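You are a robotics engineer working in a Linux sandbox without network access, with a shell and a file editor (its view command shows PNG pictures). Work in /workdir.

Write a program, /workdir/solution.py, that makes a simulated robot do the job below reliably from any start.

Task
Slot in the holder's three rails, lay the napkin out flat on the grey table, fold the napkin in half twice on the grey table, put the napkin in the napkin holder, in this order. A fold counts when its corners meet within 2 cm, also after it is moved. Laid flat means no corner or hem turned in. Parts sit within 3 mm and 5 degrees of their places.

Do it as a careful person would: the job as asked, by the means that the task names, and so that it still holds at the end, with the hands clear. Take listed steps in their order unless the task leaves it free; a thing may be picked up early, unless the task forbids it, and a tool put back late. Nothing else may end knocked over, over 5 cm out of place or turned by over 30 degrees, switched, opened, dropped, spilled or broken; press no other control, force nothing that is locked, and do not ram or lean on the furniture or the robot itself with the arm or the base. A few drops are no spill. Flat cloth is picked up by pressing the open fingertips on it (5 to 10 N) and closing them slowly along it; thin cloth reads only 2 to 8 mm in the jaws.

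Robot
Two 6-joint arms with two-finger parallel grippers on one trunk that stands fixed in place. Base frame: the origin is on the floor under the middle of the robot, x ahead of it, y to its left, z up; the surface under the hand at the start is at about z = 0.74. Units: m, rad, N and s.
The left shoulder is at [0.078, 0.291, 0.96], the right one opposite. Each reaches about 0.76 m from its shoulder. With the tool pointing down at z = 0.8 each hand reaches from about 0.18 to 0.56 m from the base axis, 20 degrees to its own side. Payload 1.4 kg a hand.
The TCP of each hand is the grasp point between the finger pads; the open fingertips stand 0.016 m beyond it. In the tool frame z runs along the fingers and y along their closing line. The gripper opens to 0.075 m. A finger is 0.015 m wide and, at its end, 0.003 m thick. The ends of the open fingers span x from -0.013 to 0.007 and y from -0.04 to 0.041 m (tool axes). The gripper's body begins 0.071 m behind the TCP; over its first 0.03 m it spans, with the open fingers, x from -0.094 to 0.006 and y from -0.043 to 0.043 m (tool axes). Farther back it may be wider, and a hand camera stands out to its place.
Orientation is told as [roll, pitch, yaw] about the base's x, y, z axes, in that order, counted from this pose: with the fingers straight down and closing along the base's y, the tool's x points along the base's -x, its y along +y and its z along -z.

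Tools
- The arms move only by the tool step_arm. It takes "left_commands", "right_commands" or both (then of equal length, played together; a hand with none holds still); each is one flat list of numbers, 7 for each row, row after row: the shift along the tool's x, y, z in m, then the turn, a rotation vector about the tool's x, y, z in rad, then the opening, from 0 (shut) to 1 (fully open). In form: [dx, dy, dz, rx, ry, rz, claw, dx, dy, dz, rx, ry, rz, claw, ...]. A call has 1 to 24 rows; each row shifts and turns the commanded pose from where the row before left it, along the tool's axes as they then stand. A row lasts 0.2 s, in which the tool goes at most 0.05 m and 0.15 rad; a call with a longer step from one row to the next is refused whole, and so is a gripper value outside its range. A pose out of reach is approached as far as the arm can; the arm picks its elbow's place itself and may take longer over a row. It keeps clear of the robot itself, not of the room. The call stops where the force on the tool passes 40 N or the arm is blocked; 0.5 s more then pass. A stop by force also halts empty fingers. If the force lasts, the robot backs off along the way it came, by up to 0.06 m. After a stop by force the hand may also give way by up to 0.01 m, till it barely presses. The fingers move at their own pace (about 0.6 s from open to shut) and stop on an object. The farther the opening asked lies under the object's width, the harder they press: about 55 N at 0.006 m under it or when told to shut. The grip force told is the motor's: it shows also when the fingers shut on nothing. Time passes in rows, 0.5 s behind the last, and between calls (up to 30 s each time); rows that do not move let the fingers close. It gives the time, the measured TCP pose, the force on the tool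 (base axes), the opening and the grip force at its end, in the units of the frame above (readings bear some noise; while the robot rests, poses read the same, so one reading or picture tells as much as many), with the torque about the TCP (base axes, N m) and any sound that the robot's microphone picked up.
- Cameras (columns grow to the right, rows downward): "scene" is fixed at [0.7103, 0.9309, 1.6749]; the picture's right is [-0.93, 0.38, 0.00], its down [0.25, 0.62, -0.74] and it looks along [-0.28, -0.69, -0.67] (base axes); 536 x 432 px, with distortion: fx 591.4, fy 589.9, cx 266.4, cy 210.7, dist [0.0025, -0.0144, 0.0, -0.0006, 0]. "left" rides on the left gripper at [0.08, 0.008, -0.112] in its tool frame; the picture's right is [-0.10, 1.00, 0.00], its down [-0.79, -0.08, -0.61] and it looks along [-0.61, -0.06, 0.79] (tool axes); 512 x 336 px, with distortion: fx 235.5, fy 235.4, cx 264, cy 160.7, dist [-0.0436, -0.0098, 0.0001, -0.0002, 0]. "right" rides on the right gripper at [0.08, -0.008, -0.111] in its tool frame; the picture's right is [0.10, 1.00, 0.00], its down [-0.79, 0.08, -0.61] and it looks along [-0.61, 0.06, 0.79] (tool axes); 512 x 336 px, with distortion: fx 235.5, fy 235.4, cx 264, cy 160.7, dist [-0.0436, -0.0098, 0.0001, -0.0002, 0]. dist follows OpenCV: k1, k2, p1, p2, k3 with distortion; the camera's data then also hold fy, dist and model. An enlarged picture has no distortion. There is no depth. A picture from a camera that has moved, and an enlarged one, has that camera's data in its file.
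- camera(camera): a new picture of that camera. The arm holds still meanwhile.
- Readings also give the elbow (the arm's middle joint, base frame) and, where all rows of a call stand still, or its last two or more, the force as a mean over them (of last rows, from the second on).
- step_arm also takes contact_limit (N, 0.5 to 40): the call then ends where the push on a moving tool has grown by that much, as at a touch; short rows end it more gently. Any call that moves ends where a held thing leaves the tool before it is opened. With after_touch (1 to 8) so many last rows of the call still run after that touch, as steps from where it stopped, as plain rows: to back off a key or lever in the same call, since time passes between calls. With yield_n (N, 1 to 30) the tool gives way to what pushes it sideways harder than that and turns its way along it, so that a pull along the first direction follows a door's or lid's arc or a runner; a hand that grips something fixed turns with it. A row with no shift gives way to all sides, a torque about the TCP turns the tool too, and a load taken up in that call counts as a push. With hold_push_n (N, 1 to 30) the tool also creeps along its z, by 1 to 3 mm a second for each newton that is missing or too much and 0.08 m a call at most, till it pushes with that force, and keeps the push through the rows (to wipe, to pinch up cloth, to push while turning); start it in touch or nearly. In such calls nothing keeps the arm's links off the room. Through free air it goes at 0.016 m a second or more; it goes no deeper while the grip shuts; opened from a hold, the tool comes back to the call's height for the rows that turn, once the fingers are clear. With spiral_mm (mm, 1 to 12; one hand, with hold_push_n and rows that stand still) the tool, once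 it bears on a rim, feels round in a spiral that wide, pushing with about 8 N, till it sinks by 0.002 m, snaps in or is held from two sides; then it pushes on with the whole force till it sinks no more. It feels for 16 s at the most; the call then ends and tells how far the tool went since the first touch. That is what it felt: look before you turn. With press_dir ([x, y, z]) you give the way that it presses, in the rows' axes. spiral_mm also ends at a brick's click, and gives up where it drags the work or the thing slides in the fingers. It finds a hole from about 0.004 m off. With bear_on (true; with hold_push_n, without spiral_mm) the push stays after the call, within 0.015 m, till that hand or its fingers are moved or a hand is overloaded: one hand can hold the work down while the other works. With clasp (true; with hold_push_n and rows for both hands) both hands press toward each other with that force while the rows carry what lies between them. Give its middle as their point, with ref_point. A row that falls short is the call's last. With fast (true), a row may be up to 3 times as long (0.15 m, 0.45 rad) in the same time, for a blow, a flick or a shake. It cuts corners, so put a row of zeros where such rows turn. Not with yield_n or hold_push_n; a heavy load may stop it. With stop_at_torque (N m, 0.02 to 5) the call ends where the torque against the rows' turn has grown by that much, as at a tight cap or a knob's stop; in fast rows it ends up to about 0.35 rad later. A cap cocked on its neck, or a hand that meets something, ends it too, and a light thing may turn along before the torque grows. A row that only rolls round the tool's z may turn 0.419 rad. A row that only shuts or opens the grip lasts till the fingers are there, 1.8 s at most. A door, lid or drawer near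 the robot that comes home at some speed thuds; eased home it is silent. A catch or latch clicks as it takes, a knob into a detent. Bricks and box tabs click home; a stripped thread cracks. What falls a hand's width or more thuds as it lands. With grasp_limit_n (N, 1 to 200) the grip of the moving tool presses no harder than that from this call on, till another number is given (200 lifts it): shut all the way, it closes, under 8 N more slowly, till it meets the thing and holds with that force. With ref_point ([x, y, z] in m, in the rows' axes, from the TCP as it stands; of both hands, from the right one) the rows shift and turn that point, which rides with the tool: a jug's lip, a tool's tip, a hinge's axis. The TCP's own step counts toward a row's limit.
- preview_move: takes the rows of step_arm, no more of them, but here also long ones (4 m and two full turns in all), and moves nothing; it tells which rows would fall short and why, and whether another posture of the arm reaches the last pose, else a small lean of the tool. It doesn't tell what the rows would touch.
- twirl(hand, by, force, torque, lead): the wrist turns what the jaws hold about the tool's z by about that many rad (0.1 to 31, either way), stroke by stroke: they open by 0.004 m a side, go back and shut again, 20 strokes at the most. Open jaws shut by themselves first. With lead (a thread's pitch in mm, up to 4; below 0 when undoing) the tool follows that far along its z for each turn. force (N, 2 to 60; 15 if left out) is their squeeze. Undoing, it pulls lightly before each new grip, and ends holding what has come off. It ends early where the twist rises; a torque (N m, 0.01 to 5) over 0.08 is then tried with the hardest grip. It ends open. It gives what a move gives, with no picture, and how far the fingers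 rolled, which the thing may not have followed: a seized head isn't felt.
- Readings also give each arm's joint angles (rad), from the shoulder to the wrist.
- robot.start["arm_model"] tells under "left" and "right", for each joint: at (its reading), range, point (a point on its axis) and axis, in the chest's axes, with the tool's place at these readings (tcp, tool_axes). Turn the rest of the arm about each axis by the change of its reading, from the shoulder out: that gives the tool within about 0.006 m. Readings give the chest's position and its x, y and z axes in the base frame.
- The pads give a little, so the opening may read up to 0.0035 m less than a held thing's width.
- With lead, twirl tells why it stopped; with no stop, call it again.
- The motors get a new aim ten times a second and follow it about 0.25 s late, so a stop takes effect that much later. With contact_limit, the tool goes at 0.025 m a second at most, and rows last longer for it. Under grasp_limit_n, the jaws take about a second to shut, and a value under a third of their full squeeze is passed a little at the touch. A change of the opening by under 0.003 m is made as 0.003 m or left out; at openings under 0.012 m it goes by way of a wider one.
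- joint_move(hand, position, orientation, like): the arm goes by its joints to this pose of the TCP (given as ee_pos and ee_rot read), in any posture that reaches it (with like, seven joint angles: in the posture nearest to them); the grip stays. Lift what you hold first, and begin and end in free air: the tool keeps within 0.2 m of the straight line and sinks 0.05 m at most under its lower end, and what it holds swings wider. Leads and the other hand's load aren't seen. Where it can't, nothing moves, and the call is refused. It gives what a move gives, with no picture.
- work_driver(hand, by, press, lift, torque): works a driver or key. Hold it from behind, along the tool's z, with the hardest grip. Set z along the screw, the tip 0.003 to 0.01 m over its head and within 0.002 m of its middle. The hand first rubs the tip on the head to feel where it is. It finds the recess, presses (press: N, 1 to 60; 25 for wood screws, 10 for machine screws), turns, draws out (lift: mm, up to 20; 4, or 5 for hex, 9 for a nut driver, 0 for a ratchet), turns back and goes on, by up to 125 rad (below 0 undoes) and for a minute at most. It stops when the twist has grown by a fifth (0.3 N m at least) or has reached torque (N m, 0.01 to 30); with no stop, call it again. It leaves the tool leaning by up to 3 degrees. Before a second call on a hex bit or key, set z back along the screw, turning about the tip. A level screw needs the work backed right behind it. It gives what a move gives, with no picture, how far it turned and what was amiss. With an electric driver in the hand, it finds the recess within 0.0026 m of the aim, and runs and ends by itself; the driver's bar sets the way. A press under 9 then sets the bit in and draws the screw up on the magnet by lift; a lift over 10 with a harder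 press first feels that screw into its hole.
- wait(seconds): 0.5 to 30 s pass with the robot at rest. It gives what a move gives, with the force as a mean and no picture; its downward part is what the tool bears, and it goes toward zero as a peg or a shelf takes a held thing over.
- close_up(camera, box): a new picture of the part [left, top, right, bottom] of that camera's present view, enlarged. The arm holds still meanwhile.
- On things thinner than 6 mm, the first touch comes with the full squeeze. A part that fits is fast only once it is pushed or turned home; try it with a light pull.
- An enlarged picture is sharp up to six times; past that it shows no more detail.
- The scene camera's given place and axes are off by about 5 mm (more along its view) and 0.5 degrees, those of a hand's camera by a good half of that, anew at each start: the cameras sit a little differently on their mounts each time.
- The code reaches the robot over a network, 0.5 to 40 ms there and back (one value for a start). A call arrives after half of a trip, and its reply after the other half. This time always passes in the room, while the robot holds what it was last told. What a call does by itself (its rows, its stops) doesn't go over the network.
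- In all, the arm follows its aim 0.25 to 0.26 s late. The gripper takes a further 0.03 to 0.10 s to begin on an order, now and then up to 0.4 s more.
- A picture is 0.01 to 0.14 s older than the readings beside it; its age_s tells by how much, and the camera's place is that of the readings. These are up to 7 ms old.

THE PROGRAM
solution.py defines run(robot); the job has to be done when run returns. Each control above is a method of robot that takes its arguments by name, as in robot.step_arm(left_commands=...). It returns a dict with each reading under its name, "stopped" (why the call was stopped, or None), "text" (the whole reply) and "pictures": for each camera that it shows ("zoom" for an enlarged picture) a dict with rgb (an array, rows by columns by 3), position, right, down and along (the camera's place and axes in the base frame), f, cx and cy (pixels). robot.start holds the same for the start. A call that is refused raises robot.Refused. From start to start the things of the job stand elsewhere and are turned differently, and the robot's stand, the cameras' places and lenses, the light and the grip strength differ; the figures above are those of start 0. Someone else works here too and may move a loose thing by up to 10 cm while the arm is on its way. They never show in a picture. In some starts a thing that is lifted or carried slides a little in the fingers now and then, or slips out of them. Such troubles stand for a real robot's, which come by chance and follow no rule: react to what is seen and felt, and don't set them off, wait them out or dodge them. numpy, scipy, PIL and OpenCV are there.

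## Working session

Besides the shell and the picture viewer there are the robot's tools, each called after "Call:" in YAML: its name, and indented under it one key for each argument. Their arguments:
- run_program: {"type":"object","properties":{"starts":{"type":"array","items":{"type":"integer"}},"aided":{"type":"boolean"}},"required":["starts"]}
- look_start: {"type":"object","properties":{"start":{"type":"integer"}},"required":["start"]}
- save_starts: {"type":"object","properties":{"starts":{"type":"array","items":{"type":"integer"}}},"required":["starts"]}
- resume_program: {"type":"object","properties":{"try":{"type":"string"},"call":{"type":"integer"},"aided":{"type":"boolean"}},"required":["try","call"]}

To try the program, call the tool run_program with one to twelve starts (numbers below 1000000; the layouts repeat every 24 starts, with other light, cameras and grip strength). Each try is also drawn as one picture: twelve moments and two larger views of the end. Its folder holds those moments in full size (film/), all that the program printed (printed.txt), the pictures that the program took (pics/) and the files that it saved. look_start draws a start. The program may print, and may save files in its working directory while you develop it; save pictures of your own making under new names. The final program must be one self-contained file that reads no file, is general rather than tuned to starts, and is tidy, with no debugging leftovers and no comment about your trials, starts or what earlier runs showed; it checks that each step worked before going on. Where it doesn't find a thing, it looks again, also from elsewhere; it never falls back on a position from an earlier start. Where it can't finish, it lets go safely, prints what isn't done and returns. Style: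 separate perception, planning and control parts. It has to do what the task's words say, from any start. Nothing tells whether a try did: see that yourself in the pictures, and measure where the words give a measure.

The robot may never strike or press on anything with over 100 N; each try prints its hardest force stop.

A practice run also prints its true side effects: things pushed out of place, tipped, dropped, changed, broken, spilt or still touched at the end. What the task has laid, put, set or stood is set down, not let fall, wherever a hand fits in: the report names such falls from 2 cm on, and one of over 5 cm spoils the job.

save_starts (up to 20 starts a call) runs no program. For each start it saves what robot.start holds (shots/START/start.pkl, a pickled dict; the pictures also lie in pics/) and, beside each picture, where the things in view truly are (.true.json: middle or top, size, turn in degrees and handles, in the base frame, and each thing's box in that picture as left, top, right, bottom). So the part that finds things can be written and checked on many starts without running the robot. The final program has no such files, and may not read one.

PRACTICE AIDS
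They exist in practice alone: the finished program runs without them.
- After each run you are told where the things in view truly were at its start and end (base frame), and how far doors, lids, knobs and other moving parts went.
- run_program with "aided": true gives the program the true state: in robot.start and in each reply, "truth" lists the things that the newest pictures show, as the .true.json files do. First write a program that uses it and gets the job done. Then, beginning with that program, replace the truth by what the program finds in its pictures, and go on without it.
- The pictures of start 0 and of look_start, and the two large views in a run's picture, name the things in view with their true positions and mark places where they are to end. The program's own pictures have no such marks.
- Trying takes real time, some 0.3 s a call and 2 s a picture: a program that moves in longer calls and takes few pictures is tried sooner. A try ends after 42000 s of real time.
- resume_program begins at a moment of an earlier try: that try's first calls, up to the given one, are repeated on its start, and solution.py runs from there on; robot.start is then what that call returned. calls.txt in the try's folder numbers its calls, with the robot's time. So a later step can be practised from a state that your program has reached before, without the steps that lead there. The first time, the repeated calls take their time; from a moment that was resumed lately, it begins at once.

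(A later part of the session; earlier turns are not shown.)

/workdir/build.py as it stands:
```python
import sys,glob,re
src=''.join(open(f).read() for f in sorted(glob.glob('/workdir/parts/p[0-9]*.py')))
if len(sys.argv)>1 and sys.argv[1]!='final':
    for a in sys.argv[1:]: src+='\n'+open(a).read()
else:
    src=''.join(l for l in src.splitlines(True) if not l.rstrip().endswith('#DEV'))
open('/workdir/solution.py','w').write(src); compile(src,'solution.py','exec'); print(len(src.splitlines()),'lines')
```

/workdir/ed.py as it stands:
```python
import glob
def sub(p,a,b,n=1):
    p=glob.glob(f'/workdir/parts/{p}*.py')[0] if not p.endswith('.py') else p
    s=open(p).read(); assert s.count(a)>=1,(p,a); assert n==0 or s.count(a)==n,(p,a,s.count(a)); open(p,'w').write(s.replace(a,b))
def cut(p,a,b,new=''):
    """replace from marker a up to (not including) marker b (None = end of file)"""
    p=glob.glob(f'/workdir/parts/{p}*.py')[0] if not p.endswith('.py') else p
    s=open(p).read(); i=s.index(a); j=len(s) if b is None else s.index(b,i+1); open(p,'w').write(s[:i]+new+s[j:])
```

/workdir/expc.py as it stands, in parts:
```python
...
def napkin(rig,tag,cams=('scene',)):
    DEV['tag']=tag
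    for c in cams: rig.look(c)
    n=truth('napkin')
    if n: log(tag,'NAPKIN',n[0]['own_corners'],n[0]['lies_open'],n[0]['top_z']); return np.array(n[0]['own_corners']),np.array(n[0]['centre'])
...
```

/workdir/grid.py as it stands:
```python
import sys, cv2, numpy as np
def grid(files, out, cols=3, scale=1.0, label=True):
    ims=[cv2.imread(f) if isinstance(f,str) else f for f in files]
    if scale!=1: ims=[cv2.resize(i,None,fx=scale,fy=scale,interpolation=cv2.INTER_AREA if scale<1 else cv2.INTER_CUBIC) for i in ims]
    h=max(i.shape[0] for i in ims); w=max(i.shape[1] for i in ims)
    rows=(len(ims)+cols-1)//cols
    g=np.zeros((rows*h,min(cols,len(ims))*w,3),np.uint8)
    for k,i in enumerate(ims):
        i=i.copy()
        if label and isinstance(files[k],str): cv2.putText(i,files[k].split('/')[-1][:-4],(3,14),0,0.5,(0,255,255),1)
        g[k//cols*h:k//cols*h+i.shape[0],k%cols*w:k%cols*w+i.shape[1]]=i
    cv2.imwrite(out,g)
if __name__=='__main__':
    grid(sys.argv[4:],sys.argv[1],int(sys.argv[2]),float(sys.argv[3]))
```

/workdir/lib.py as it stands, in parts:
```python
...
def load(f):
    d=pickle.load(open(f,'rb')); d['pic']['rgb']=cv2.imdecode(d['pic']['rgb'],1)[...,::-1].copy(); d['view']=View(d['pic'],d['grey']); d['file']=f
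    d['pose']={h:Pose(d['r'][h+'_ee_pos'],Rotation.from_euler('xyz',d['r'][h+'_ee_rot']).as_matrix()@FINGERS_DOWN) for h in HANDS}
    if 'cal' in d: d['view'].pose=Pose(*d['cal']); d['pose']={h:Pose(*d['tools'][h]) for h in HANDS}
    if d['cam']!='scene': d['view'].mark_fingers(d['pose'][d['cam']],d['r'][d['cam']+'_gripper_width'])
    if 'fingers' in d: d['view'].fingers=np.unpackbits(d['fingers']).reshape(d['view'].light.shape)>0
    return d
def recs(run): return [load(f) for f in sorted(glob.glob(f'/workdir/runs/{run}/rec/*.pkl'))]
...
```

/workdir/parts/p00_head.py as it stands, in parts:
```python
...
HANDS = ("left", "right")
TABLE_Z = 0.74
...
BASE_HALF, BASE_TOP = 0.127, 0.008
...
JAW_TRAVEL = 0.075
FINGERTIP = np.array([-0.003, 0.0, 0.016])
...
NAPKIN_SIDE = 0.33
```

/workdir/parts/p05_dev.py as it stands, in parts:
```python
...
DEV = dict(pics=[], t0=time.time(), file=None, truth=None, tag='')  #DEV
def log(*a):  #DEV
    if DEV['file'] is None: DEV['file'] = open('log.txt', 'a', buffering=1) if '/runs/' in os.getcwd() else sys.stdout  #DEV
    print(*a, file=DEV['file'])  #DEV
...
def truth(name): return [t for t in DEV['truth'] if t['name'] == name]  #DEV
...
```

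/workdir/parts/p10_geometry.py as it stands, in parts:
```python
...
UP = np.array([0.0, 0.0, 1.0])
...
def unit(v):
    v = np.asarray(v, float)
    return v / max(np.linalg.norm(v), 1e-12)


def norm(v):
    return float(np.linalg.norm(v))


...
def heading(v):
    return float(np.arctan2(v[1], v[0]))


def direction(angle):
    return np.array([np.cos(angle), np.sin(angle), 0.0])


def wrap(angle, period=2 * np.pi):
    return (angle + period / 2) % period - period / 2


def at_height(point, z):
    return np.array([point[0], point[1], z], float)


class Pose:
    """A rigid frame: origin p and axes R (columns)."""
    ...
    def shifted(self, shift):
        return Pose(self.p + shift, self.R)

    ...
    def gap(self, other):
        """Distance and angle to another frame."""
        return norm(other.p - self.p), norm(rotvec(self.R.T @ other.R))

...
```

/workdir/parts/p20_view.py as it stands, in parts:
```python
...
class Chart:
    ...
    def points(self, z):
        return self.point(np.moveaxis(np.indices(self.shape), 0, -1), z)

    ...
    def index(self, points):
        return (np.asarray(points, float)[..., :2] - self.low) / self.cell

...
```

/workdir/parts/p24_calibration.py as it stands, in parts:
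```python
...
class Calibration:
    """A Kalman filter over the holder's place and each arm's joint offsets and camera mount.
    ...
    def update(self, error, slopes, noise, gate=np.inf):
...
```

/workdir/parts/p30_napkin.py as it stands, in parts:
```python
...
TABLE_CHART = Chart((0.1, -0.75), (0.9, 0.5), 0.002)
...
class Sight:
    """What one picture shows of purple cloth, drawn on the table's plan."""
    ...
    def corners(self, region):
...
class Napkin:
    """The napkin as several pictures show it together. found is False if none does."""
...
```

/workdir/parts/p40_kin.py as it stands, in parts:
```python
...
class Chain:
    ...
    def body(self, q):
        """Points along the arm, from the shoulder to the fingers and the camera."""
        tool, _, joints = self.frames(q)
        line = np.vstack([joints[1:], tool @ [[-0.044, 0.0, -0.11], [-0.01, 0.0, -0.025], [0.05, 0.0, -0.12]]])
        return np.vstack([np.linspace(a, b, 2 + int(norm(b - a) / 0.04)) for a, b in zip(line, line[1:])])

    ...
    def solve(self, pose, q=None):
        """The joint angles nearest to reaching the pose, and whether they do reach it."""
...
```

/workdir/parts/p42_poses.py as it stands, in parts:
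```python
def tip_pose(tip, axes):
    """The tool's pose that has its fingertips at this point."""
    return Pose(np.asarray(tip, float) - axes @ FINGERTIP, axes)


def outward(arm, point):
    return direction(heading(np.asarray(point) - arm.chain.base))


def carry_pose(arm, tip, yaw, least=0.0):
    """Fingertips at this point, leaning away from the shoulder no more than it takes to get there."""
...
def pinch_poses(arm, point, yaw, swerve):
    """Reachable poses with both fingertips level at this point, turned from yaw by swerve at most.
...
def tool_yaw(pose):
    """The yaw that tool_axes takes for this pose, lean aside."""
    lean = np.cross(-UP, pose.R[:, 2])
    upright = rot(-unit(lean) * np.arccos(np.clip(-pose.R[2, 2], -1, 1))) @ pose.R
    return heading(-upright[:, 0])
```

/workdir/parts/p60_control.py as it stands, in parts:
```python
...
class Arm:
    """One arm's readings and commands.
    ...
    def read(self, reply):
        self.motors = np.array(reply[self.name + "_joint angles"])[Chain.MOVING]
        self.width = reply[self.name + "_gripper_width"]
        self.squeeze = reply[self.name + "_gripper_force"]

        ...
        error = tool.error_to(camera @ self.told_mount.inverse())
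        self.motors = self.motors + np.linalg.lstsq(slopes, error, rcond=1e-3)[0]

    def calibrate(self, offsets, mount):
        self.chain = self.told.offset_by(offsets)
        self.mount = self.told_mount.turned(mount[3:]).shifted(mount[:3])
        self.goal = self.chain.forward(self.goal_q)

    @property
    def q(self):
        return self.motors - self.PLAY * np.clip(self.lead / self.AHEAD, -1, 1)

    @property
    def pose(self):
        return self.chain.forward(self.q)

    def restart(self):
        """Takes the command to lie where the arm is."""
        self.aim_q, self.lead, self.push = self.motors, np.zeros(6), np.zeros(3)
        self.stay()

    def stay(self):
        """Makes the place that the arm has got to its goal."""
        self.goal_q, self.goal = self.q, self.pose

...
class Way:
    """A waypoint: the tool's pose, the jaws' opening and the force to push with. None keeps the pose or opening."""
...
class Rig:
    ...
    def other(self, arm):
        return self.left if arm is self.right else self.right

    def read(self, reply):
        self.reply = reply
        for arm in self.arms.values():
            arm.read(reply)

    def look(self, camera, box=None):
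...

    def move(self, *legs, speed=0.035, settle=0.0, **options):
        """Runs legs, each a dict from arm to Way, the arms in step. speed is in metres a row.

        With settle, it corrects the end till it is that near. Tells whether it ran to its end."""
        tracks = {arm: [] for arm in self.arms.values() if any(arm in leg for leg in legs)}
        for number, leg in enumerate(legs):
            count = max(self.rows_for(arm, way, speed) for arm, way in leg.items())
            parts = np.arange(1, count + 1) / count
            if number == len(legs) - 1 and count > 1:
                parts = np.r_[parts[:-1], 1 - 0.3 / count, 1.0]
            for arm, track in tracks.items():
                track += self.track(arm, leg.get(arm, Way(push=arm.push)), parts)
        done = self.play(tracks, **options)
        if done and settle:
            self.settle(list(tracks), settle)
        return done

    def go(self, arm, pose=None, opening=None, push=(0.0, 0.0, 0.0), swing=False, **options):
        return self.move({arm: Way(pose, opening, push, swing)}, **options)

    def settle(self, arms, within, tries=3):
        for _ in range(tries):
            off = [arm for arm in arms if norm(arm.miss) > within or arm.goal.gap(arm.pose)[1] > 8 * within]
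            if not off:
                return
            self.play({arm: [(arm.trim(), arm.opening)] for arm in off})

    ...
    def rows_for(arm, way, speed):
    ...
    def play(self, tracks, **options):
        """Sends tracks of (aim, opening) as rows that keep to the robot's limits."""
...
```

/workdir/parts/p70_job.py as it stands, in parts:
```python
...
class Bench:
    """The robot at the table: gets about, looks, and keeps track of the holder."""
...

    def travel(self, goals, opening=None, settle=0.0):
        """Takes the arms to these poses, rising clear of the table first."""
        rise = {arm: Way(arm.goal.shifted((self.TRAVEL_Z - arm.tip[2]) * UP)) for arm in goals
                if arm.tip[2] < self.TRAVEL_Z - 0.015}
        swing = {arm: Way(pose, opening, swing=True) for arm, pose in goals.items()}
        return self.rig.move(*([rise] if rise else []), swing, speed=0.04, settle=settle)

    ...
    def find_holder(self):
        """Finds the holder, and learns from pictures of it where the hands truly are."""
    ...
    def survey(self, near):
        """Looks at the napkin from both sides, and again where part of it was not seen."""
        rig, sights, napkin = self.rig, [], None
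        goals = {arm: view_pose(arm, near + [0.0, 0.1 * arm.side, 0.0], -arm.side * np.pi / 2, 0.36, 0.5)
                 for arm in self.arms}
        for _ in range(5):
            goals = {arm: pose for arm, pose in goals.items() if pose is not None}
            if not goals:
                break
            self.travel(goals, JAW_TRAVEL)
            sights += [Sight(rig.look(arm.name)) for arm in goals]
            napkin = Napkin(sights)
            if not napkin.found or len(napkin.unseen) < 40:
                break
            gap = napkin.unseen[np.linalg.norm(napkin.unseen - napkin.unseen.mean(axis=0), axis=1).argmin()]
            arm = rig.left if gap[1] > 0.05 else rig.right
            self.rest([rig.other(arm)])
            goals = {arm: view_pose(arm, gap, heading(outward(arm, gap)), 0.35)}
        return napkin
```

```bash
cd /workdir; cat >> parts/p05_dev.py <<'E'
class Counted:  #DEV
    def __init__(s, robot, n=0): s.r = robot; s.start = robot.start; s.Refused = robot.Refused; DEV['calls'] = n  #DEV
    def __getattr__(s, k):  #DEV
        def f(**kw): DEV['calls'] += 1; return getattr(s.r, k)(**kw)  #DEV
        return f  #DEV
def checkpoint(b, name, **extra):  #DEV
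    c = b.calibration; d = dict(start=b.rig.robot.start, calls=DEV['calls'], state=c.state, spread=c.spread, reply={k: v for k, v in b.rig.reply.items() if k != 'pictures'}, slotted=[(p.p, p.R) for p in b.slotted], extra=extra, arms={h: {k: getattr(a, k) for k in ('aim_q', 'goal_q', 'lead', 'push', 'opening', 'motors')} for h, a in b.rig.arms.items()})  #DEV
    pickle.dump(d, open(f'ck_{name}.pkl', 'wb')); log('CHECKPOINT', name, 'call', DEV['calls'])  #DEV
def restore(cls, robot, file):  #DEV
    d = pickle.load(open(file, 'rb')); r = Counted(robot, d['calls']); r.start = d['start']; b = cls(r)  #DEV
    b.calibration = c = Calibration(b.arms, Pose()); c.state, c.spread = d['state'], d['spread']; b.rig.read(d['reply']); b.slotted = [Pose(*p) for p in d['slotted']]  #DEV
    for h, a in b.rig.arms.items():  #DEV
        a.__dict__.update(d['arms'][h]); a.calibrate(c.state[c.part[a]][:6], c.state[c.part[a]][6:])  #DEV
    return b, d['extra']  #DEV
def napkin_truth(tag=''):  #DEV
    for t in (truth('napkin') if DEV['truth'] else [])[:1]:  #DEV
        oc = np.array(t['own_corners']); log('NAPKIN', tag, 'open', t['lies_open'], 'top', t['top_z'], (oc * 1000).round().astype(int).tolist(), 'sides', (np.linalg.norm(oc - np.roll(oc, 1, 0), axis=1) * 1000).round())  #DEV
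E
python3 - <<'E'
from ed import *
cut('p60','    def move(self','    def go(','''    def move(self, *legs, speed=0.035, settle=0.0, free=True, **options):
        """Runs legs, each a dict from arm to Way, the arms in step. speed is in metres a row.

        With settle, it corrects the end till it is that near. A move in free air that falls short
        is tried once more. Tells whether it ran to its end."""
        tracks = {arm: [] for arm in self.arms.values() if any(arm in leg for leg in legs)}
        for number, leg in enumerate(legs):
            count = max(self.rows_for(arm, way, speed) for arm, way in leg.items())
            parts = np.arange(1, count + 1) / count
            if number == len(legs) - 1 and count > 1:
                parts = np.r_[parts[:-1], 1 - 0.3 / count, 1.0]
            for arm, track in tracks.items():
                track += self.track(arm, leg.get(arm, Way(push=arm.push)), parts)
        ends = {arm: Way(arm.goal, arm.opening) for arm in tracks}
        done = self.play(tracks, **options)
        if free:
            short = [arm for arm, end in ends.items() if end.pose.gap(arm.pose)[0] > 0.02 or end.pose.gap(arm.pose)[1] > 0.12]
            if short: log('SHORT', [(a.name, ends[a].pose.gap(a.pose)) for a in short])  #DEV
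            for arm in short:
                arm.restart()
            if short and not self.reply["stopped"]:
                self.move(ends, speed=speed, free=False)
                done = all(end.pose.gap(arm.pose)[0] < 0.025 for arm, end in ends.items())
        if done and settle:
            self.settle(list(tracks), settle)
        return done

''')
E
cat > parts/p44_grips.py <<'E'


# =============================================================================
# Planning: where to take the napkin
# =============================================================================

class Grip:
    """A pinch of cloth. tip is the point of the outline that it lies behind, inward the way into the cloth."""

    def __init__(self, arm, tip, inward, flaw=9.0, opening=0.025):
        self.arm, self.tip, self.inward, self.flaw, self.opening = arm, tip, inward, flaw, opening
        self.pose, self.cost = None, np.inf

    @property
    def point(self):
        return self.pose @ FINGERTIP

    @property
    def at_corner(self):
        return self.flaw < 2.2

    def place(self, cloth, margin=0.003):
        """Finds the pinch nearest to the tip that has both fingers on the cloth. Tells whether there is one."""
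        depth = ndimage.distance_transform_edt(cloth) * TABLE_CHART.cell
        point = self.tip + 0.025 * self.inward
        yaw = heading(outward(self.arm, point))
        yaw += wrap(heading(self.inward) - yaw, np.pi)
        first = next(pinch_poses(self.arm, point + 0.004 * outward(self.arm, point), yaw, np.pi / 2), None)
        if first is None:
            return False
        axes, self.cost = first[0].R, first[1]
        along = unit(np.cross(axes[:, 1], UP))
        pads = np.array([side * self.opening / 2 * axes[:, 1] + s * along for side in (-1, 1) for s in (-0.004, 0.004)])
        for inset in np.arange(0.01, 0.06, 0.002):
            point = self.tip + inset * self.inward
            if ndimage.map_coordinates(depth, TABLE_CHART.index(point + pads).T, order=1).min() > margin:
                self.pose = tip_pose(at_height(point, TABLE_Z), axes)
                return True
        return False


def clearance(poses):
    """The least distance between the middles of two arms at these poses."""
    one, two = (arm.chain.body(arm.chain.solve(pose)[0]) for arm, pose in poses.items())
    return float(np.linalg.norm(one[:, None] - two[None], axis=-1).min())


def grip_choices(napkin):
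    """(tip, inward, flaw) of the corner-like tips, and of the outermost points all round."""
    choices = [(corner.point, corner.inward, corner.flaw) for corner in napkin.corners if corner.flaw < 3.5]
    for angle in np.arange(0, 2 * np.pi, np.pi / 6):
        tip = napkin.points[(napkin.points @ direction(angle)).argmax()]
        if all(norm(tip - other[0]) > 0.03 for other in choices):
            around = napkin.points[np.linalg.norm(napkin.points - tip, axis=1) < 0.04]
            choices.append((tip, unit(around.mean(axis=0) - tip), 4.5))
    return choices


def choose_grips(napkin, left, right, shun=()):
    """A grip for each hand, as likely as can be on two corners of one hem. None if there is no pair."""
    grips = {left: [], right: []}
    for tip, inward, flaw in grip_choices(napkin):
        for arm in grips:
            grip = Grip(arm, tip, inward, flaw, 0.025 if flaw < 2.2 else 0.035)
            if grip.place(napkin.mask):
                grips[arm].append(grip)
    pairs = []
    for one in grips[left]:
        for two in grips[right]:
            line, span = unit(two.tip - one.tip), norm(two.tip - one.tip)
            if span < 0.15 or line[1] > 0.2:
                continue
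            sides = [np.cross(line, grip.inward)[2] for grip in (one, two)]
            cost = sum(np.clip(grip.flaw, 1.2, 4.5) + 0.4 * grip.cost for grip in (one, two))
            cost += 6 * max(0.0, NAPKIN_SIDE - span) + 60 * max(0.0, span - NAPKIN_SIDE - 0.02)
            cost += 0.8 * (1 + line[1]) - 1.5 * min(sides[0] * sides[1], 0.5)
            cost += sum(2.0 for grip in (one, two) for tip in shun if norm(grip.tip - tip) < 0.025)
            pairs.append((cost, len(pairs), one, two))
    for _, _, one, two in sorted(pairs):
        if clearance({left: one.pose, right: two.pose}) > 0.11:
            return [one, two]
    return None
E
cat > parts/p72_cloth.py <<'E'


# =============================================================================
# The job: handling cloth
# =============================================================================

class ClothHands:
    """Pinches, lifts and lays the napkin."""

    PRESS = 8.0

    def __init__(self, bench):
        self.bench, self.rig = bench, bench.rig

    def hover(self, grips, back=0.09):
        self.bench.travel({grip.arm: grip.pose.shifted(-back * grip.pose.R[:, 2]) for grip in grips}, JAW_TRAVEL)

    def press(self, grips):
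        rig = self.rig
        rig.move({grip.arm: Way(grip.pose.shifted(0.015 * UP), grip.opening) for grip in grips}, speed=0.025, settle=0.002)
        DEV['tag'] = 'low'; [rig.look(g.arm.name) for g in grips]  #DEV
        rig.move({grip.arm: Way(grip.pose.shifted(-0.008 * UP)) for grip in grips}, speed=0.012, free=False)
        for grip in grips:
            grip.arm.stay()
        rig.move({grip.arm: Way(push=(1 - self.PRESS) * UP) for grip in grips}, free=False)
        for grip in grips: log('  pressed', grip.arm.name, (grip.arm.tip - grip.point) * 1000)  #DEV

    def shut(self, grips):
        push = -self.PRESS * UP
        for _ in range(2):
            if self.rig.move({grip.arm: Way(opening=0.0, push=push) for grip in grips},
                             {grip.arm: Way(push=0.9 * push) for grip in grips}, speed=0.007, free=False):
                break

    def pinch(self, grips):
        """Pinches the cloth. Gives the grips that hold none."""
        self.press(grips)
        self.shut(grips)
        self.rig.move({grip.arm: Way(grip.arm.goal.shifted(0.02 * UP)) for grip in grips}, speed=0.012)
        DEV['tag'] = 'shut'; [self.rig.look(g.arm.name) for g in grips]  #DEV
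        log('  widths', [g.arm.width for g in grips])  #DEV
        return [grip for grip in grips if grip.arm.width < 0.0005]

    def let_go(self, arms, opening=0.03):
        self.rig.move({arm: Way(arm.goal.shifted(0.001 * UP), opening) for arm in arms},
                      {arm: Way(arm.goal.shifted(0.002 * UP)) for arm in arms},
                      {arm: Way(arm.goal.shifted(0.004 * UP)) for arm in arms},
                      {arm: Way(arm.goal.shifted(0.05 * UP - 0.03 * arm.goal.R[:, 2])) for arm in arms}, speed=0.025)

    @staticmethod
    def abreast(yaws, middle, across, span):
        """The leg that holds the hands so far apart about a middle; across points to the left hand."""
        return {arm: Way(carry_pose(arm, middle + arm.side * span / 2 * across, yaw)) for arm, yaw in yaws.items()}

    def stretch(self, yaws, middle, across, span, most):
        """Draws the hands apart till the cloth between them is taut. Gives that span."""
        left, right = self.rig.left, self.rig.right
        while span < most:
            span += 0.025
            self.rig.move(self.abreast(yaws, middle, across, span), speed=0.015, free=False)
            reached = (left.tip - right.tip) @ across
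            log(f'  stretch {span:.3f} reached {reached:.3f}', left.width, right.width)  #DEV
            if reached < span - 0.012:
                return reached
        return span
E
cat > parts/p74_spread.py <<'E'


class Spreader:
    """Lays the napkin out flat: takes two corners, lets it hang from them and draws it down on the table."""

    HANG = 0.35

    def __init__(self, bench):
        self.bench, self.rig, self.hands = bench, bench.rig, ClothHands(bench)

    def aim(self, grip):
        """Finds the grip's tip again from close by. Tells whether the cloth is still there."""
        sight = Sight(self.rig.look(grip.arm.name))
        region = np.linalg.norm(TABLE_CHART.points(TABLE_Z) - grip.point, axis=-1) < 0.05
        near = [corner for corner in sight.corners(region) if norm(corner.point - grip.tip) < 0.028]
        if near:
            corner = min(near, key=lambda c: c.flaw)
            log('  re-aim', grip.arm.name, (corner.point - grip.tip) * 1000, f'{grip.flaw:.1f} -> {corner.flaw:.1f}')  #DEV
            grip.tip, grip.inward, grip.flaw = corner.point, corner.inward, corner.flaw
        return grip.place(sight.cloth)

    def take(self, grips):
        self.hands.hover(grips)
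        DEV['tag'] = 'hover'  #DEV
        if not all([self.aim(grip) for grip in grips]):
            return False
        for _ in range(3):
            grips = self.hands.pinch(grips)
            if not grips:
                return True
            for grip in grips:
                grip.pose, grip.opening = grip.pose.shifted(0.008 * grip.inward), grip.opening + 0.008
        return False

    def hang_and_lay(self, grips, centre):
        rig, hands, holder = self.rig, self.hands, self.bench.holder.p
        one, two = grips
        span = norm(one.arm.tip - two.arm.tip)
        away = np.cross(two.tip - one.tip, centre - one.tip)[2] < 0
        way = direction(0.0 if away else np.pi)
        yaws = {}
        for grip in grips:
            wanted = heading(-way - grip.at_corner * grip.arm.side * direction(np.pi / 2))
            out = -0.5 if grip.arm.side > 0 else 0.2
            yaws[grip.arm] = out + np.clip(wrap(tool_yaw(grip.pose) + wrap(wanted - heading(grip.inward)) - out), -1.45, 1.45)
        across, left_y = direction(np.pi / 2), holder[1] - BASE_HALF - 0.05
        end_x = max(holder[0] - 0.245, 0.25) + (0.31 if away else 0.0)
        top = np.array([max(end_x - 0.39 * way[0], 0.3), left_y - 0.145, TABLE_Z + self.HANG])
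        rig.move({grip.arm: Way(carry_pose(grip.arm, at_height(grip.point, TABLE_Z + 0.14), tool_yaw(grip.pose)))
                  for grip in grips})
        span = min(span, 0.27)
        rig.move(hands.abreast(yaws, top, across, span), speed=0.03)
        span = hands.stretch(yaws, top, across, span, 0.42)
        DEV['tag'] = 'hang'; rig.look('scene'); napkin_truth(f'hang span {span:.3f} away {away}')  #DEV
        end = np.array([end_x, left_y - span / 2, TABLE_Z + 0.008])
        low = end + 0.03 * UP - 0.01 * way
        rig.move(*[hands.abreast(yaws, top + part * (low - top), across, span) for part in np.linspace(0.2, 1, 5)],
                 hands.abreast(yaws, end, across, span), speed=0.025, free=False)
        DEV['tag'] = 'laid'; [rig.look(c) for c in HANDS]  #DEV
        hands.let_go(list(yaws))
        return end - 0.15 * way
E
python3 - <<'E'
from ed import *
sub('p70','''            napkin = Napkin(sights)
''','''            napkin = Napkin(sights, self.keep_out)
''')
sub('p70','''    def travel(''','''    @property
    def keep_out(self):
        """The part of the table's plan beyond the holder, where other pink things stand."""
        return TABLE_CHART.points(TABLE_Z)[..., 1] > self.holder.p[1] + BASE_HALF

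    def travel(''')
E
cat > exp.py <<'E'
def run(robot):
    DEV['limit']=1300; DEV['truth']=robot.start.get('truth')
    b=Bench(Counted(robot)); rig=b.rig; b.find_holder(); sp=Spreader(b)
    near=b.holder.p+[-.06,-.37,0]
    for k in range(4):
        DEV['tag']=f'survey{k}'; n=b.survey(near); napkin_truth(f'round {k} area {n.area:.4f}')
        log('corners',[(tuple((c.point[:2]*1000).round().astype(int).tolist()),round(c.flaw,1)) for c in n.corners if c.flaw<3.5])
        checkpoint(b,f'r{k}',near=n.centre); near=n.centre
        if k==3 or truth('napkin')[0]['lies_open']>.985: break
        g=choose_grips(n,rig.left,rig.right)
        if g is None: log('no grips'); break
        log('GRIPS',[(x.tip.round(3),round(x.flaw,1),round(x.cost,2)) for x in g])
        if sp.take(g): near=sp.hang_and_lay(g,n.centre)
        else: log('TAKE FAILED'); sp.hands.let_go(b.arms)
E
python3 build.py exp.py; cat > t1.py <<'E'
from lib import *
for run in sorted(glob.glob('runs/011_start*')):
    R=[d for d in recs(run[5:]) if d['tag']=='survey' and d['cam']!='scene']
    st=pickle.load(open(run+'/start.pkl','rb'))
    if not R or '33' in run: continue
    t=time.time(); n=Napkin([Sight(d['view']) for d in R]); L,Rr=Arm('left',st),Arm('right',st)
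    t1=time.time(); g=choose_grips(n,L,Rr)
    print(run[-2:],'%.1f %.1f'%(t1-t,time.time()-t1),g and [(x.tip.round(3)[:2],round(x.flaw,1),round(x.cost,2),round(norm(x.point-x.tip),3)) for x in g])
E
python3 t1.py
```

```text
1260 lines
24 0.2 0.8 [(array([ 0.322, -0.138]), 4.5, np.float64(0.5), 0.016), (array([ 0.541, -0.206]), 2.1, np.float64(0.0), 0.022)]
29 0.2 0.9 None
30 0.2 0.5 [(array([ 0.341, -0.157]), 1.5, np.float64(0.66), 0.02), (array([ 0.44 , -0.371]), 0.8, np.float64(0.0), 0.026)]
31 0.2 1.3 [(array([ 0.4  , -0.074]), 2.4, np.float64(0.5), 0.022), (array([ 0.29, -0.28]), 1.1, np.float64(0.0), 0.022)]
34 0.2 0.7 [(array([ 0.413, -0.148]), 2.3, np.float64(0.82), 0.026), (array([ 0.362, -0.352]), 3.3, np.float64(0.0), 0.024)]
35 0.3 1.3 None
38 0.3 1.4 [(array([0.494, 0.053]), 3.0, np.float64(0.33), 0.022), (array([ 0.552, -0.134]), 4.5, np.float64(0.16), 0.01)]
39 0.2 1.1 [(array([ 0.454, -0.134]), 3.2, np.float64(0.82), 0.01), (array([ 0.489, -0.331]), 1.0, np.float64(0.0), 0.022)]
41 0.2 0.9 [(array([ 0.249, -0.164]), 1.1, np.float64(0.33), 0.024), (array([ 0.458, -0.292]), 1.0, np.float64(0.0), 0.024)]
44 0.2 1.0 [(array([ 0.361, -0.113]), 1.2, np.float64(0.5), 0.022), (array([ 0.483, -0.327]), 1.8, np.float64(0.0), 0.024)]
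```

Call:
run_program:
  starts: [24,30,31,34,41,44]
  aided: true

```text
start 24: the program ran to its end; ended at 179 s after 144 calls; force stops 0; side effects: none; picture: runs/012_start24/film.png
truly, at the start (base frame, m): rhinestone rail middle [0.286, 0.281, 0.752], turned -99.0 degrees; rhinestone rail middle [0.338, 0.253, 0.752], turned 87.0 degrees; rhinestone rail middle [0.372, 0.257, 0.752], turned -89.0 degrees; napkin middle [0.458, -0.135, 0.755], its own corners [[0.472, -0.083, 0.741], [0.554, -0.101, 0.756], [0.523, -0.224, 0.741], [0.333, -0.131, 0.741]], 37% lying open; grey table top [0.595, -0.02, 0.74], turned -90.0 degrees; napkin holder top [0.54, 0.255, 0.748], turned -90.0 degrees; napkin holder middle [0.54, 0.255, 0.766], turned -90.0 degrees; little drawer middle [0.344, 0.505, 0.755], turned -90.0 degrees; little drawer middle [0.499, 0.465, 0.755], turned -90.0 degrees
truly, at the end (base frame, m): rhinestone rail middle [0.286, 0.281, 0.752], turned -99.0 degrees; rhinestone rail middle [0.338, 0.253, 0.752], turned 87.0 degrees; rhinestone rail middle [0.372, 0.257, 0.752], turned -89.0 degrees; napkin middle [0.395, -0.073, 0.745], its own corners [[0.477, 0.062, 0.741], [0.551, -0.236, 0.741], [0.256, -0.176, 0.741], [0.297, 0.073, 0.743]], 73% lying open; grey table top [0.595, -0.02, 0.74], turned -90.0 degrees; napkin holder top [0.54, 0.255, 0.748], turned -90.0 degrees; napkin holder middle [0.54, 0.255, 0.766], turned -90.0 degrees; red tape gun middle [0.449, -0.526, 0.769], turned 10.0 degrees; little drawer middle [0.499, 0.465, 0.755], turned -90.0 degrees
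truly, parts that move: brown carton left bottom flap turns from 90 (shut) to 0 (open) degrees: 0 at the start, 0 to 0 on the way, 0 at the end; brown carton front bottom flap turns from 90 (shut) to 0 (open) degrees: 0 at the start, 0 to 0 on the way, 0 at the end; brown carton left wall turns from 90 (shut) to 0 (open) degrees: 2 at the start, 2 to 2 on the way, 2 at the end; brown carton left top flap turns from 90 (shut) to 0 (open) degrees: 0 at the start, 0 to 0 on the way, 0 at the end

start 30: the program ran to its end; ended at 201 s after 168 calls; force stops 1, the hardest at 40 N; side effects: none; picture: runs/012_start30/film.png
truly, at the start (base frame, m): rhinestone rail middle [0.229, 0.191, 0.752], turned 97.0 degrees; rhinestone rail middle [0.286, 0.133, 0.752], turned -93.0 degrees; rhinestone rail middle [0.339, 0.021, 0.752], turned -90.0 degrees; napkin middle [0.435, -0.24, 0.757], its own corners [[0.47, -0.215, 0.741], [0.519, -0.275, 0.741], [0.443, -0.365, 0.741], [0.34, -0.149, 0.742]], 32% lying open; grey table top [0.545, -0.17, 0.74], turned -90.0 degrees; napkin holder top [0.49, 0.105, 0.748], turned -90.0 degrees; napkin holder middle [0.49, 0.105, 0.766], turned -90.0 degrees; little drawer middle [0.294, 0.355, 0.755], turned -90.0 degrees; little drawer middle [0.449, 0.315, 0.755], turned -90.0 degrees
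truly, at the end (base frame, m): rhinestone rail middle [0.229, 0.191, 0.752], turned 97.0 degrees; rhinestone rail middle [0.286, 0.133, 0.752], turned -93.0 degrees; rhinestone rail middle [0.339, 0.021, 0.752], turned -90.0 degrees; napkin middle [0.334, -0.181, 0.745], its own corners [[0.358, -0.083, 0.742], [0.54, -0.282, 0.741], [0.227, -0.377, 0.751], [0.191, -0.084, 0.741]], 74% lying open; grey table top [0.545, -0.17, 0.74], turned -90.0 degrees; napkin holder top [0.49, 0.105, 0.748], turned -90.0 degrees; napkin holder middle [0.49, 0.105, 0.766], turned -90.0 degrees; red tape gun middle [0.399, -0.676, 0.769], turned 10.0 degrees; little drawer middle [0.449, 0.315, 0.755], turned -90.0 degrees

start 31: the program ran to its end; ended at 183 s after 157 calls; force stops 1, the hardest at 40 N; side effects: none; picture: runs/012_start31/film.png
truly, at the start (base frame, m): rhinestone rail middle [0.203, 0.166, 0.752], turned -91.0 degrees; rhinestone rail middle [0.236, 0.188, 0.752], turned -92.0 degrees; rhinestone rail middle [0.274, 0.16, 0.752], turned -93.0 degrees; napkin middle [0.356, -0.144, 0.757], its own corners [[0.411, -0.12, 0.741], [0.461, -0.184, 0.754], [0.333, -0.252, 0.746], [0.279, -0.039, 0.741]], 34% lying open; grey table top [0.495, -0.07, 0.74], turned -90.0 degrees; napkin holder top [0.44, 0.205, 0.748], turned -90.0 degrees; napkin holder middle [0.44, 0.205, 0.766], turned -90.0 degrees; little drawer middle [0.399, 0.415, 0.755], turned -90.0 degrees; little drawer middle [0.244, 0.455, 0.755], turned -90.0 degrees
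truly, at the end (base frame, m): rhinestone rail middle [0.203, 0.166, 0.752], turned -91.0 degrees; rhinestone rail middle [0.236, 0.188, 0.752], turned -92.0 degrees; rhinestone rail middle [0.273, 0.164, 0.752], turned -94.0 degrees; napkin middle [0.395, -0.083, 0.743], its own corners [[0.576, 0.052, 0.753], [0.523, -0.272, 0.752], [0.218, -0.182, 0.741], [0.277, 0.036, 0.741]], 88% lying open; grey table top [0.495, -0.07, 0.74], turned -90.0 degrees; napkin holder top [0.44, 0.205, 0.748], turned -90.0 degrees; little drawer middle [0.244, 0.455, 0.755], turned -90.0 degrees; little drawer middle [0.399, 0.415, 0.755], turned -90.0 degrees; napkin holder middle [0.44, 0.205, 0.766], turned -90.0 degrees; red tape gun middle [0.349, -0.576, 0.769], turned 10.0 degrees; chest leaflet middle [0.644, 0.58, 0.873], turned -90.0 degrees
truly, parts that move: brown carton left bottom flap turns from 90 (shut) to 0 (open) degrees: 0 at the start, 0 to 0 on the way, 0 at the end; brown carton left wall turns from 90 (shut) to 0 (open) degrees: 2 at the start, 2 to 2 on the way, 2 at the end; brown carton left top flap turns from 90 (shut) to 0 (open) degrees: 0 at the start, 0 to 0 on the way, 0 at the end; brown carton front bottom flap turns from 90 (shut) to 0 (open) degrees: 0 at the start, 0 to 0 on the way, 0 at the end; brown carton front top flap turns from 90 (shut) to 0 (open) degrees: 0 at the start, 0 to 0 on the way, 0 at the end

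start 34: the program ran to its end; ended at 124 s after 73 calls; force stops 0; side effects: none; picture: runs/012_start34/film.png
truly, at the start (base frame, m): rhinestone rail middle [0.191, 0.121, 0.752], turned -86.0 degrees; rhinestone rail middle [0.231, 0.157, 0.752], turned -89.0 degrees; rhinestone rail middle [0.271, 0.048, 0.752], turned -91.0 degrees; napkin middle [0.432, -0.236, 0.757], its own corners [[0.458, -0.187, 0.741], [0.526, -0.209, 0.751], [0.45, -0.307, 0.751], [0.31, -0.251, 0.741]], 33% lying open; grey table top [0.495, -0.12, 0.74], turned -90.0 degrees; napkin holder top [0.44, 0.155, 0.748], turned -90.0 degrees; napkin holder middle [0.44, 0.155, 0.766], turned -90.0 degrees; little drawer middle [0.399, 0.365, 0.755], turned -90.0 degrees; little drawer middle [0.244, 0.405, 0.755], turned -90.0 degrees; chest top middle [0.405, 0.508, 0.755], turned -90.0 degrees
truly, at the end (base frame, m): rhinestone rail middle [0.191, 0.121, 0.752], turned -86.0 degrees; rhinestone rail middle [0.231, 0.157, 0.752], turned -89.0 degrees; rhinestone rail middle [0.271, 0.048, 0.752], turned -91.0 degrees; napkin middle [0.342, -0.139, 0.75], its own corners [[0.279, -0.079, 0.754], [0.528, -0.125, 0.749], [0.42, -0.261, 0.741], [0.264, -0.215, 0.741]], 43% lying open; grey table top [0.495, -0.12, 0.74], turned -90.0 degrees; napkin holder top [0.44, 0.155, 0.748], turned -90.0 degrees; napkin holder middle [0.44, 0.155, 0.766], turned -90.0 degrees; red tape gun middle [0.349, -0.626, 0.769], turned 10.0 degrees; little drawer middle [0.399, 0.365, 0.755], turned -90.0 degrees

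start 41: the program ran to its end; ended at 171 s after 151 calls; force stops 0; side effects: none; picture: runs/012_start41/film.png
truly, at the start (base frame, m): rhinestone rail middle [0.241, 0.255, 0.752], turned -90.0 degrees; rhinestone rail middle [0.327, 0.306, 0.752], turned -88.0 degrees; rhinestone rail middle [0.209, 0.189, 0.752], turned -92.0 degrees; napkin middle [0.368, -0.181, 0.756], its own corners [[0.387, -0.126, 0.741], [0.464, -0.155, 0.742], [0.461, -0.287, 0.741], [0.244, -0.162, 0.741]], 35% lying open; grey table top [0.545, -0.02, 0.74], turned -90.0 degrees; napkin holder top [0.49, 0.255, 0.748], turned -90.0 degrees; napkin holder middle [0.49, 0.255, 0.766], turned -90.0 degrees; little drawer middle [0.449, 0.465, 0.755], turned -90.0 degrees; little drawer middle [0.294, 0.505, 0.755], turned -90.0 degrees; chest top middle [0.455, 0.608, 0.755], turned -90.0 degrees; little drawer middle [0.294, 0.63, 0.755], turned -90.0 degrees
truly, at the end (base frame, m): rhinestone rail middle [0.241, 0.255, 0.752], turned -90.0 degrees; rhinestone rail middle [0.327, 0.306, 0.752], turned -88.0 degrees; rhinestone rail middle [0.209, 0.189, 0.752], turned -92.0 degrees; napkin middle [0.456, -0.092, 0.747], its own corners [[0.575, 0.087, 0.741], [0.597, -0.224, 0.741], [0.37, -0.277, 0.741], [0.311, 0.049, 0.742]], 69% lying open; grey table top [0.545, -0.02, 0.74], turned -90.0 degrees; napkin holder top [0.49, 0.255, 0.748], turned -90.0 degrees; napkin holder middle [0.49, 0.255, 0.766], turned -90.0 degrees; red tape gun middle [0.399, -0.526, 0.769], turned 10.0 degrees; little drawer middle [0.449, 0.465, 0.755], turned -90.0 degrees
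truly, parts that move: brown carton left wall turns from 90 (shut) to 0 (open) degrees: 2 at the start, 2 to 2 on the way, 2 at the end; brown carton left top flap turns from 90 (shut) to 0 (open) degrees: 0 at the start, 0 to 0 on the way, 0 at the end; brown carton left bottom flap turns from 90 (shut) to 0 (open) degrees: 0 at the start, 0 to 0 on the way, 0 at the end; brown carton front bottom flap turns from 90 (shut) to 0 (open) degrees: 0 at the start, 0 to 0 on the way, 0 at the end

start 44: the program ran to its end; ended at 189 s after 158 calls; force stops 0; side effects: none; picture: runs/012_start44/film.png
truly, at the start (base frame, m): rhinestone rail middle [0.284, 0.218, 0.752], turned -99.0 degrees; rhinestone rail middle [0.335, 0.21, 0.752], turned -90.0 degrees; rhinestone rail middle [0.379, 0.223, 0.752], turned -84.0 degrees; napkin middle [0.494, -0.183, 0.758], its own corners [[0.523, -0.132, 0.741], [0.594, -0.176, 0.741], [0.49, -0.309, 0.741], [0.362, -0.108, 0.741]], 35% lying open; grey table top [0.595, -0.07, 0.74], turned -90.0 degrees; napkin holder top [0.54, 0.205, 0.748], turned -90.0 degrees; napkin holder middle [0.54, 0.205, 0.766], turned -90.0 degrees; little drawer middle [0.344, 0.455, 0.755], turned -90.0 degrees; little drawer middle [0.499, 0.415, 0.755], turned -90.0 degrees; little drawer middle [0.344, 0.58, 0.755], turned -90.0 degrees
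truly, at the end (base frame, m): rhinestone rail middle [0.284, 0.218, 0.752], turned -99.0 degrees; rhinestone rail middle [0.335, 0.21, 0.752], turned -90.0 degrees; rhinestone rail middle [0.379, 0.223, 0.752], turned -84.0 degrees; napkin middle [0.505, -0.112, 0.746], its own corners [[0.633, 0.053, 0.742], [0.663, -0.214, 0.741], [0.412, -0.219, 0.741], [0.334, 0.024, 0.741]], 71% lying open; grey table top [0.595, -0.07, 0.74], turned -90.0 degrees; napkin holder top [0.54, 0.205, 0.748], turned -90.0 degrees; napkin holder middle [0.54, 0.205, 0.766], turned -90.0 degrees; red tape gun middle [0.449, -0.576, 0.769], turned 10.0 degrees; little drawer middle [0.499, 0.415, 0.755], turned -90.0 degrees
truly, parts that move: brown carton left bottom flap turns from 90 (shut) to 0 (open) degrees: 0 at the start, 0 to 0 on the way, 0 at the end; brown carton left wall turns from 90 (shut) to 0 (open) degrees: 2 at the start, 2 to 2 on the way, 2 at the end; brown carton front bottom flap turns from 90 (shut) to 0 (open) degrees: 0 at the start, 0 to 0 on the way, 0 at the end
```

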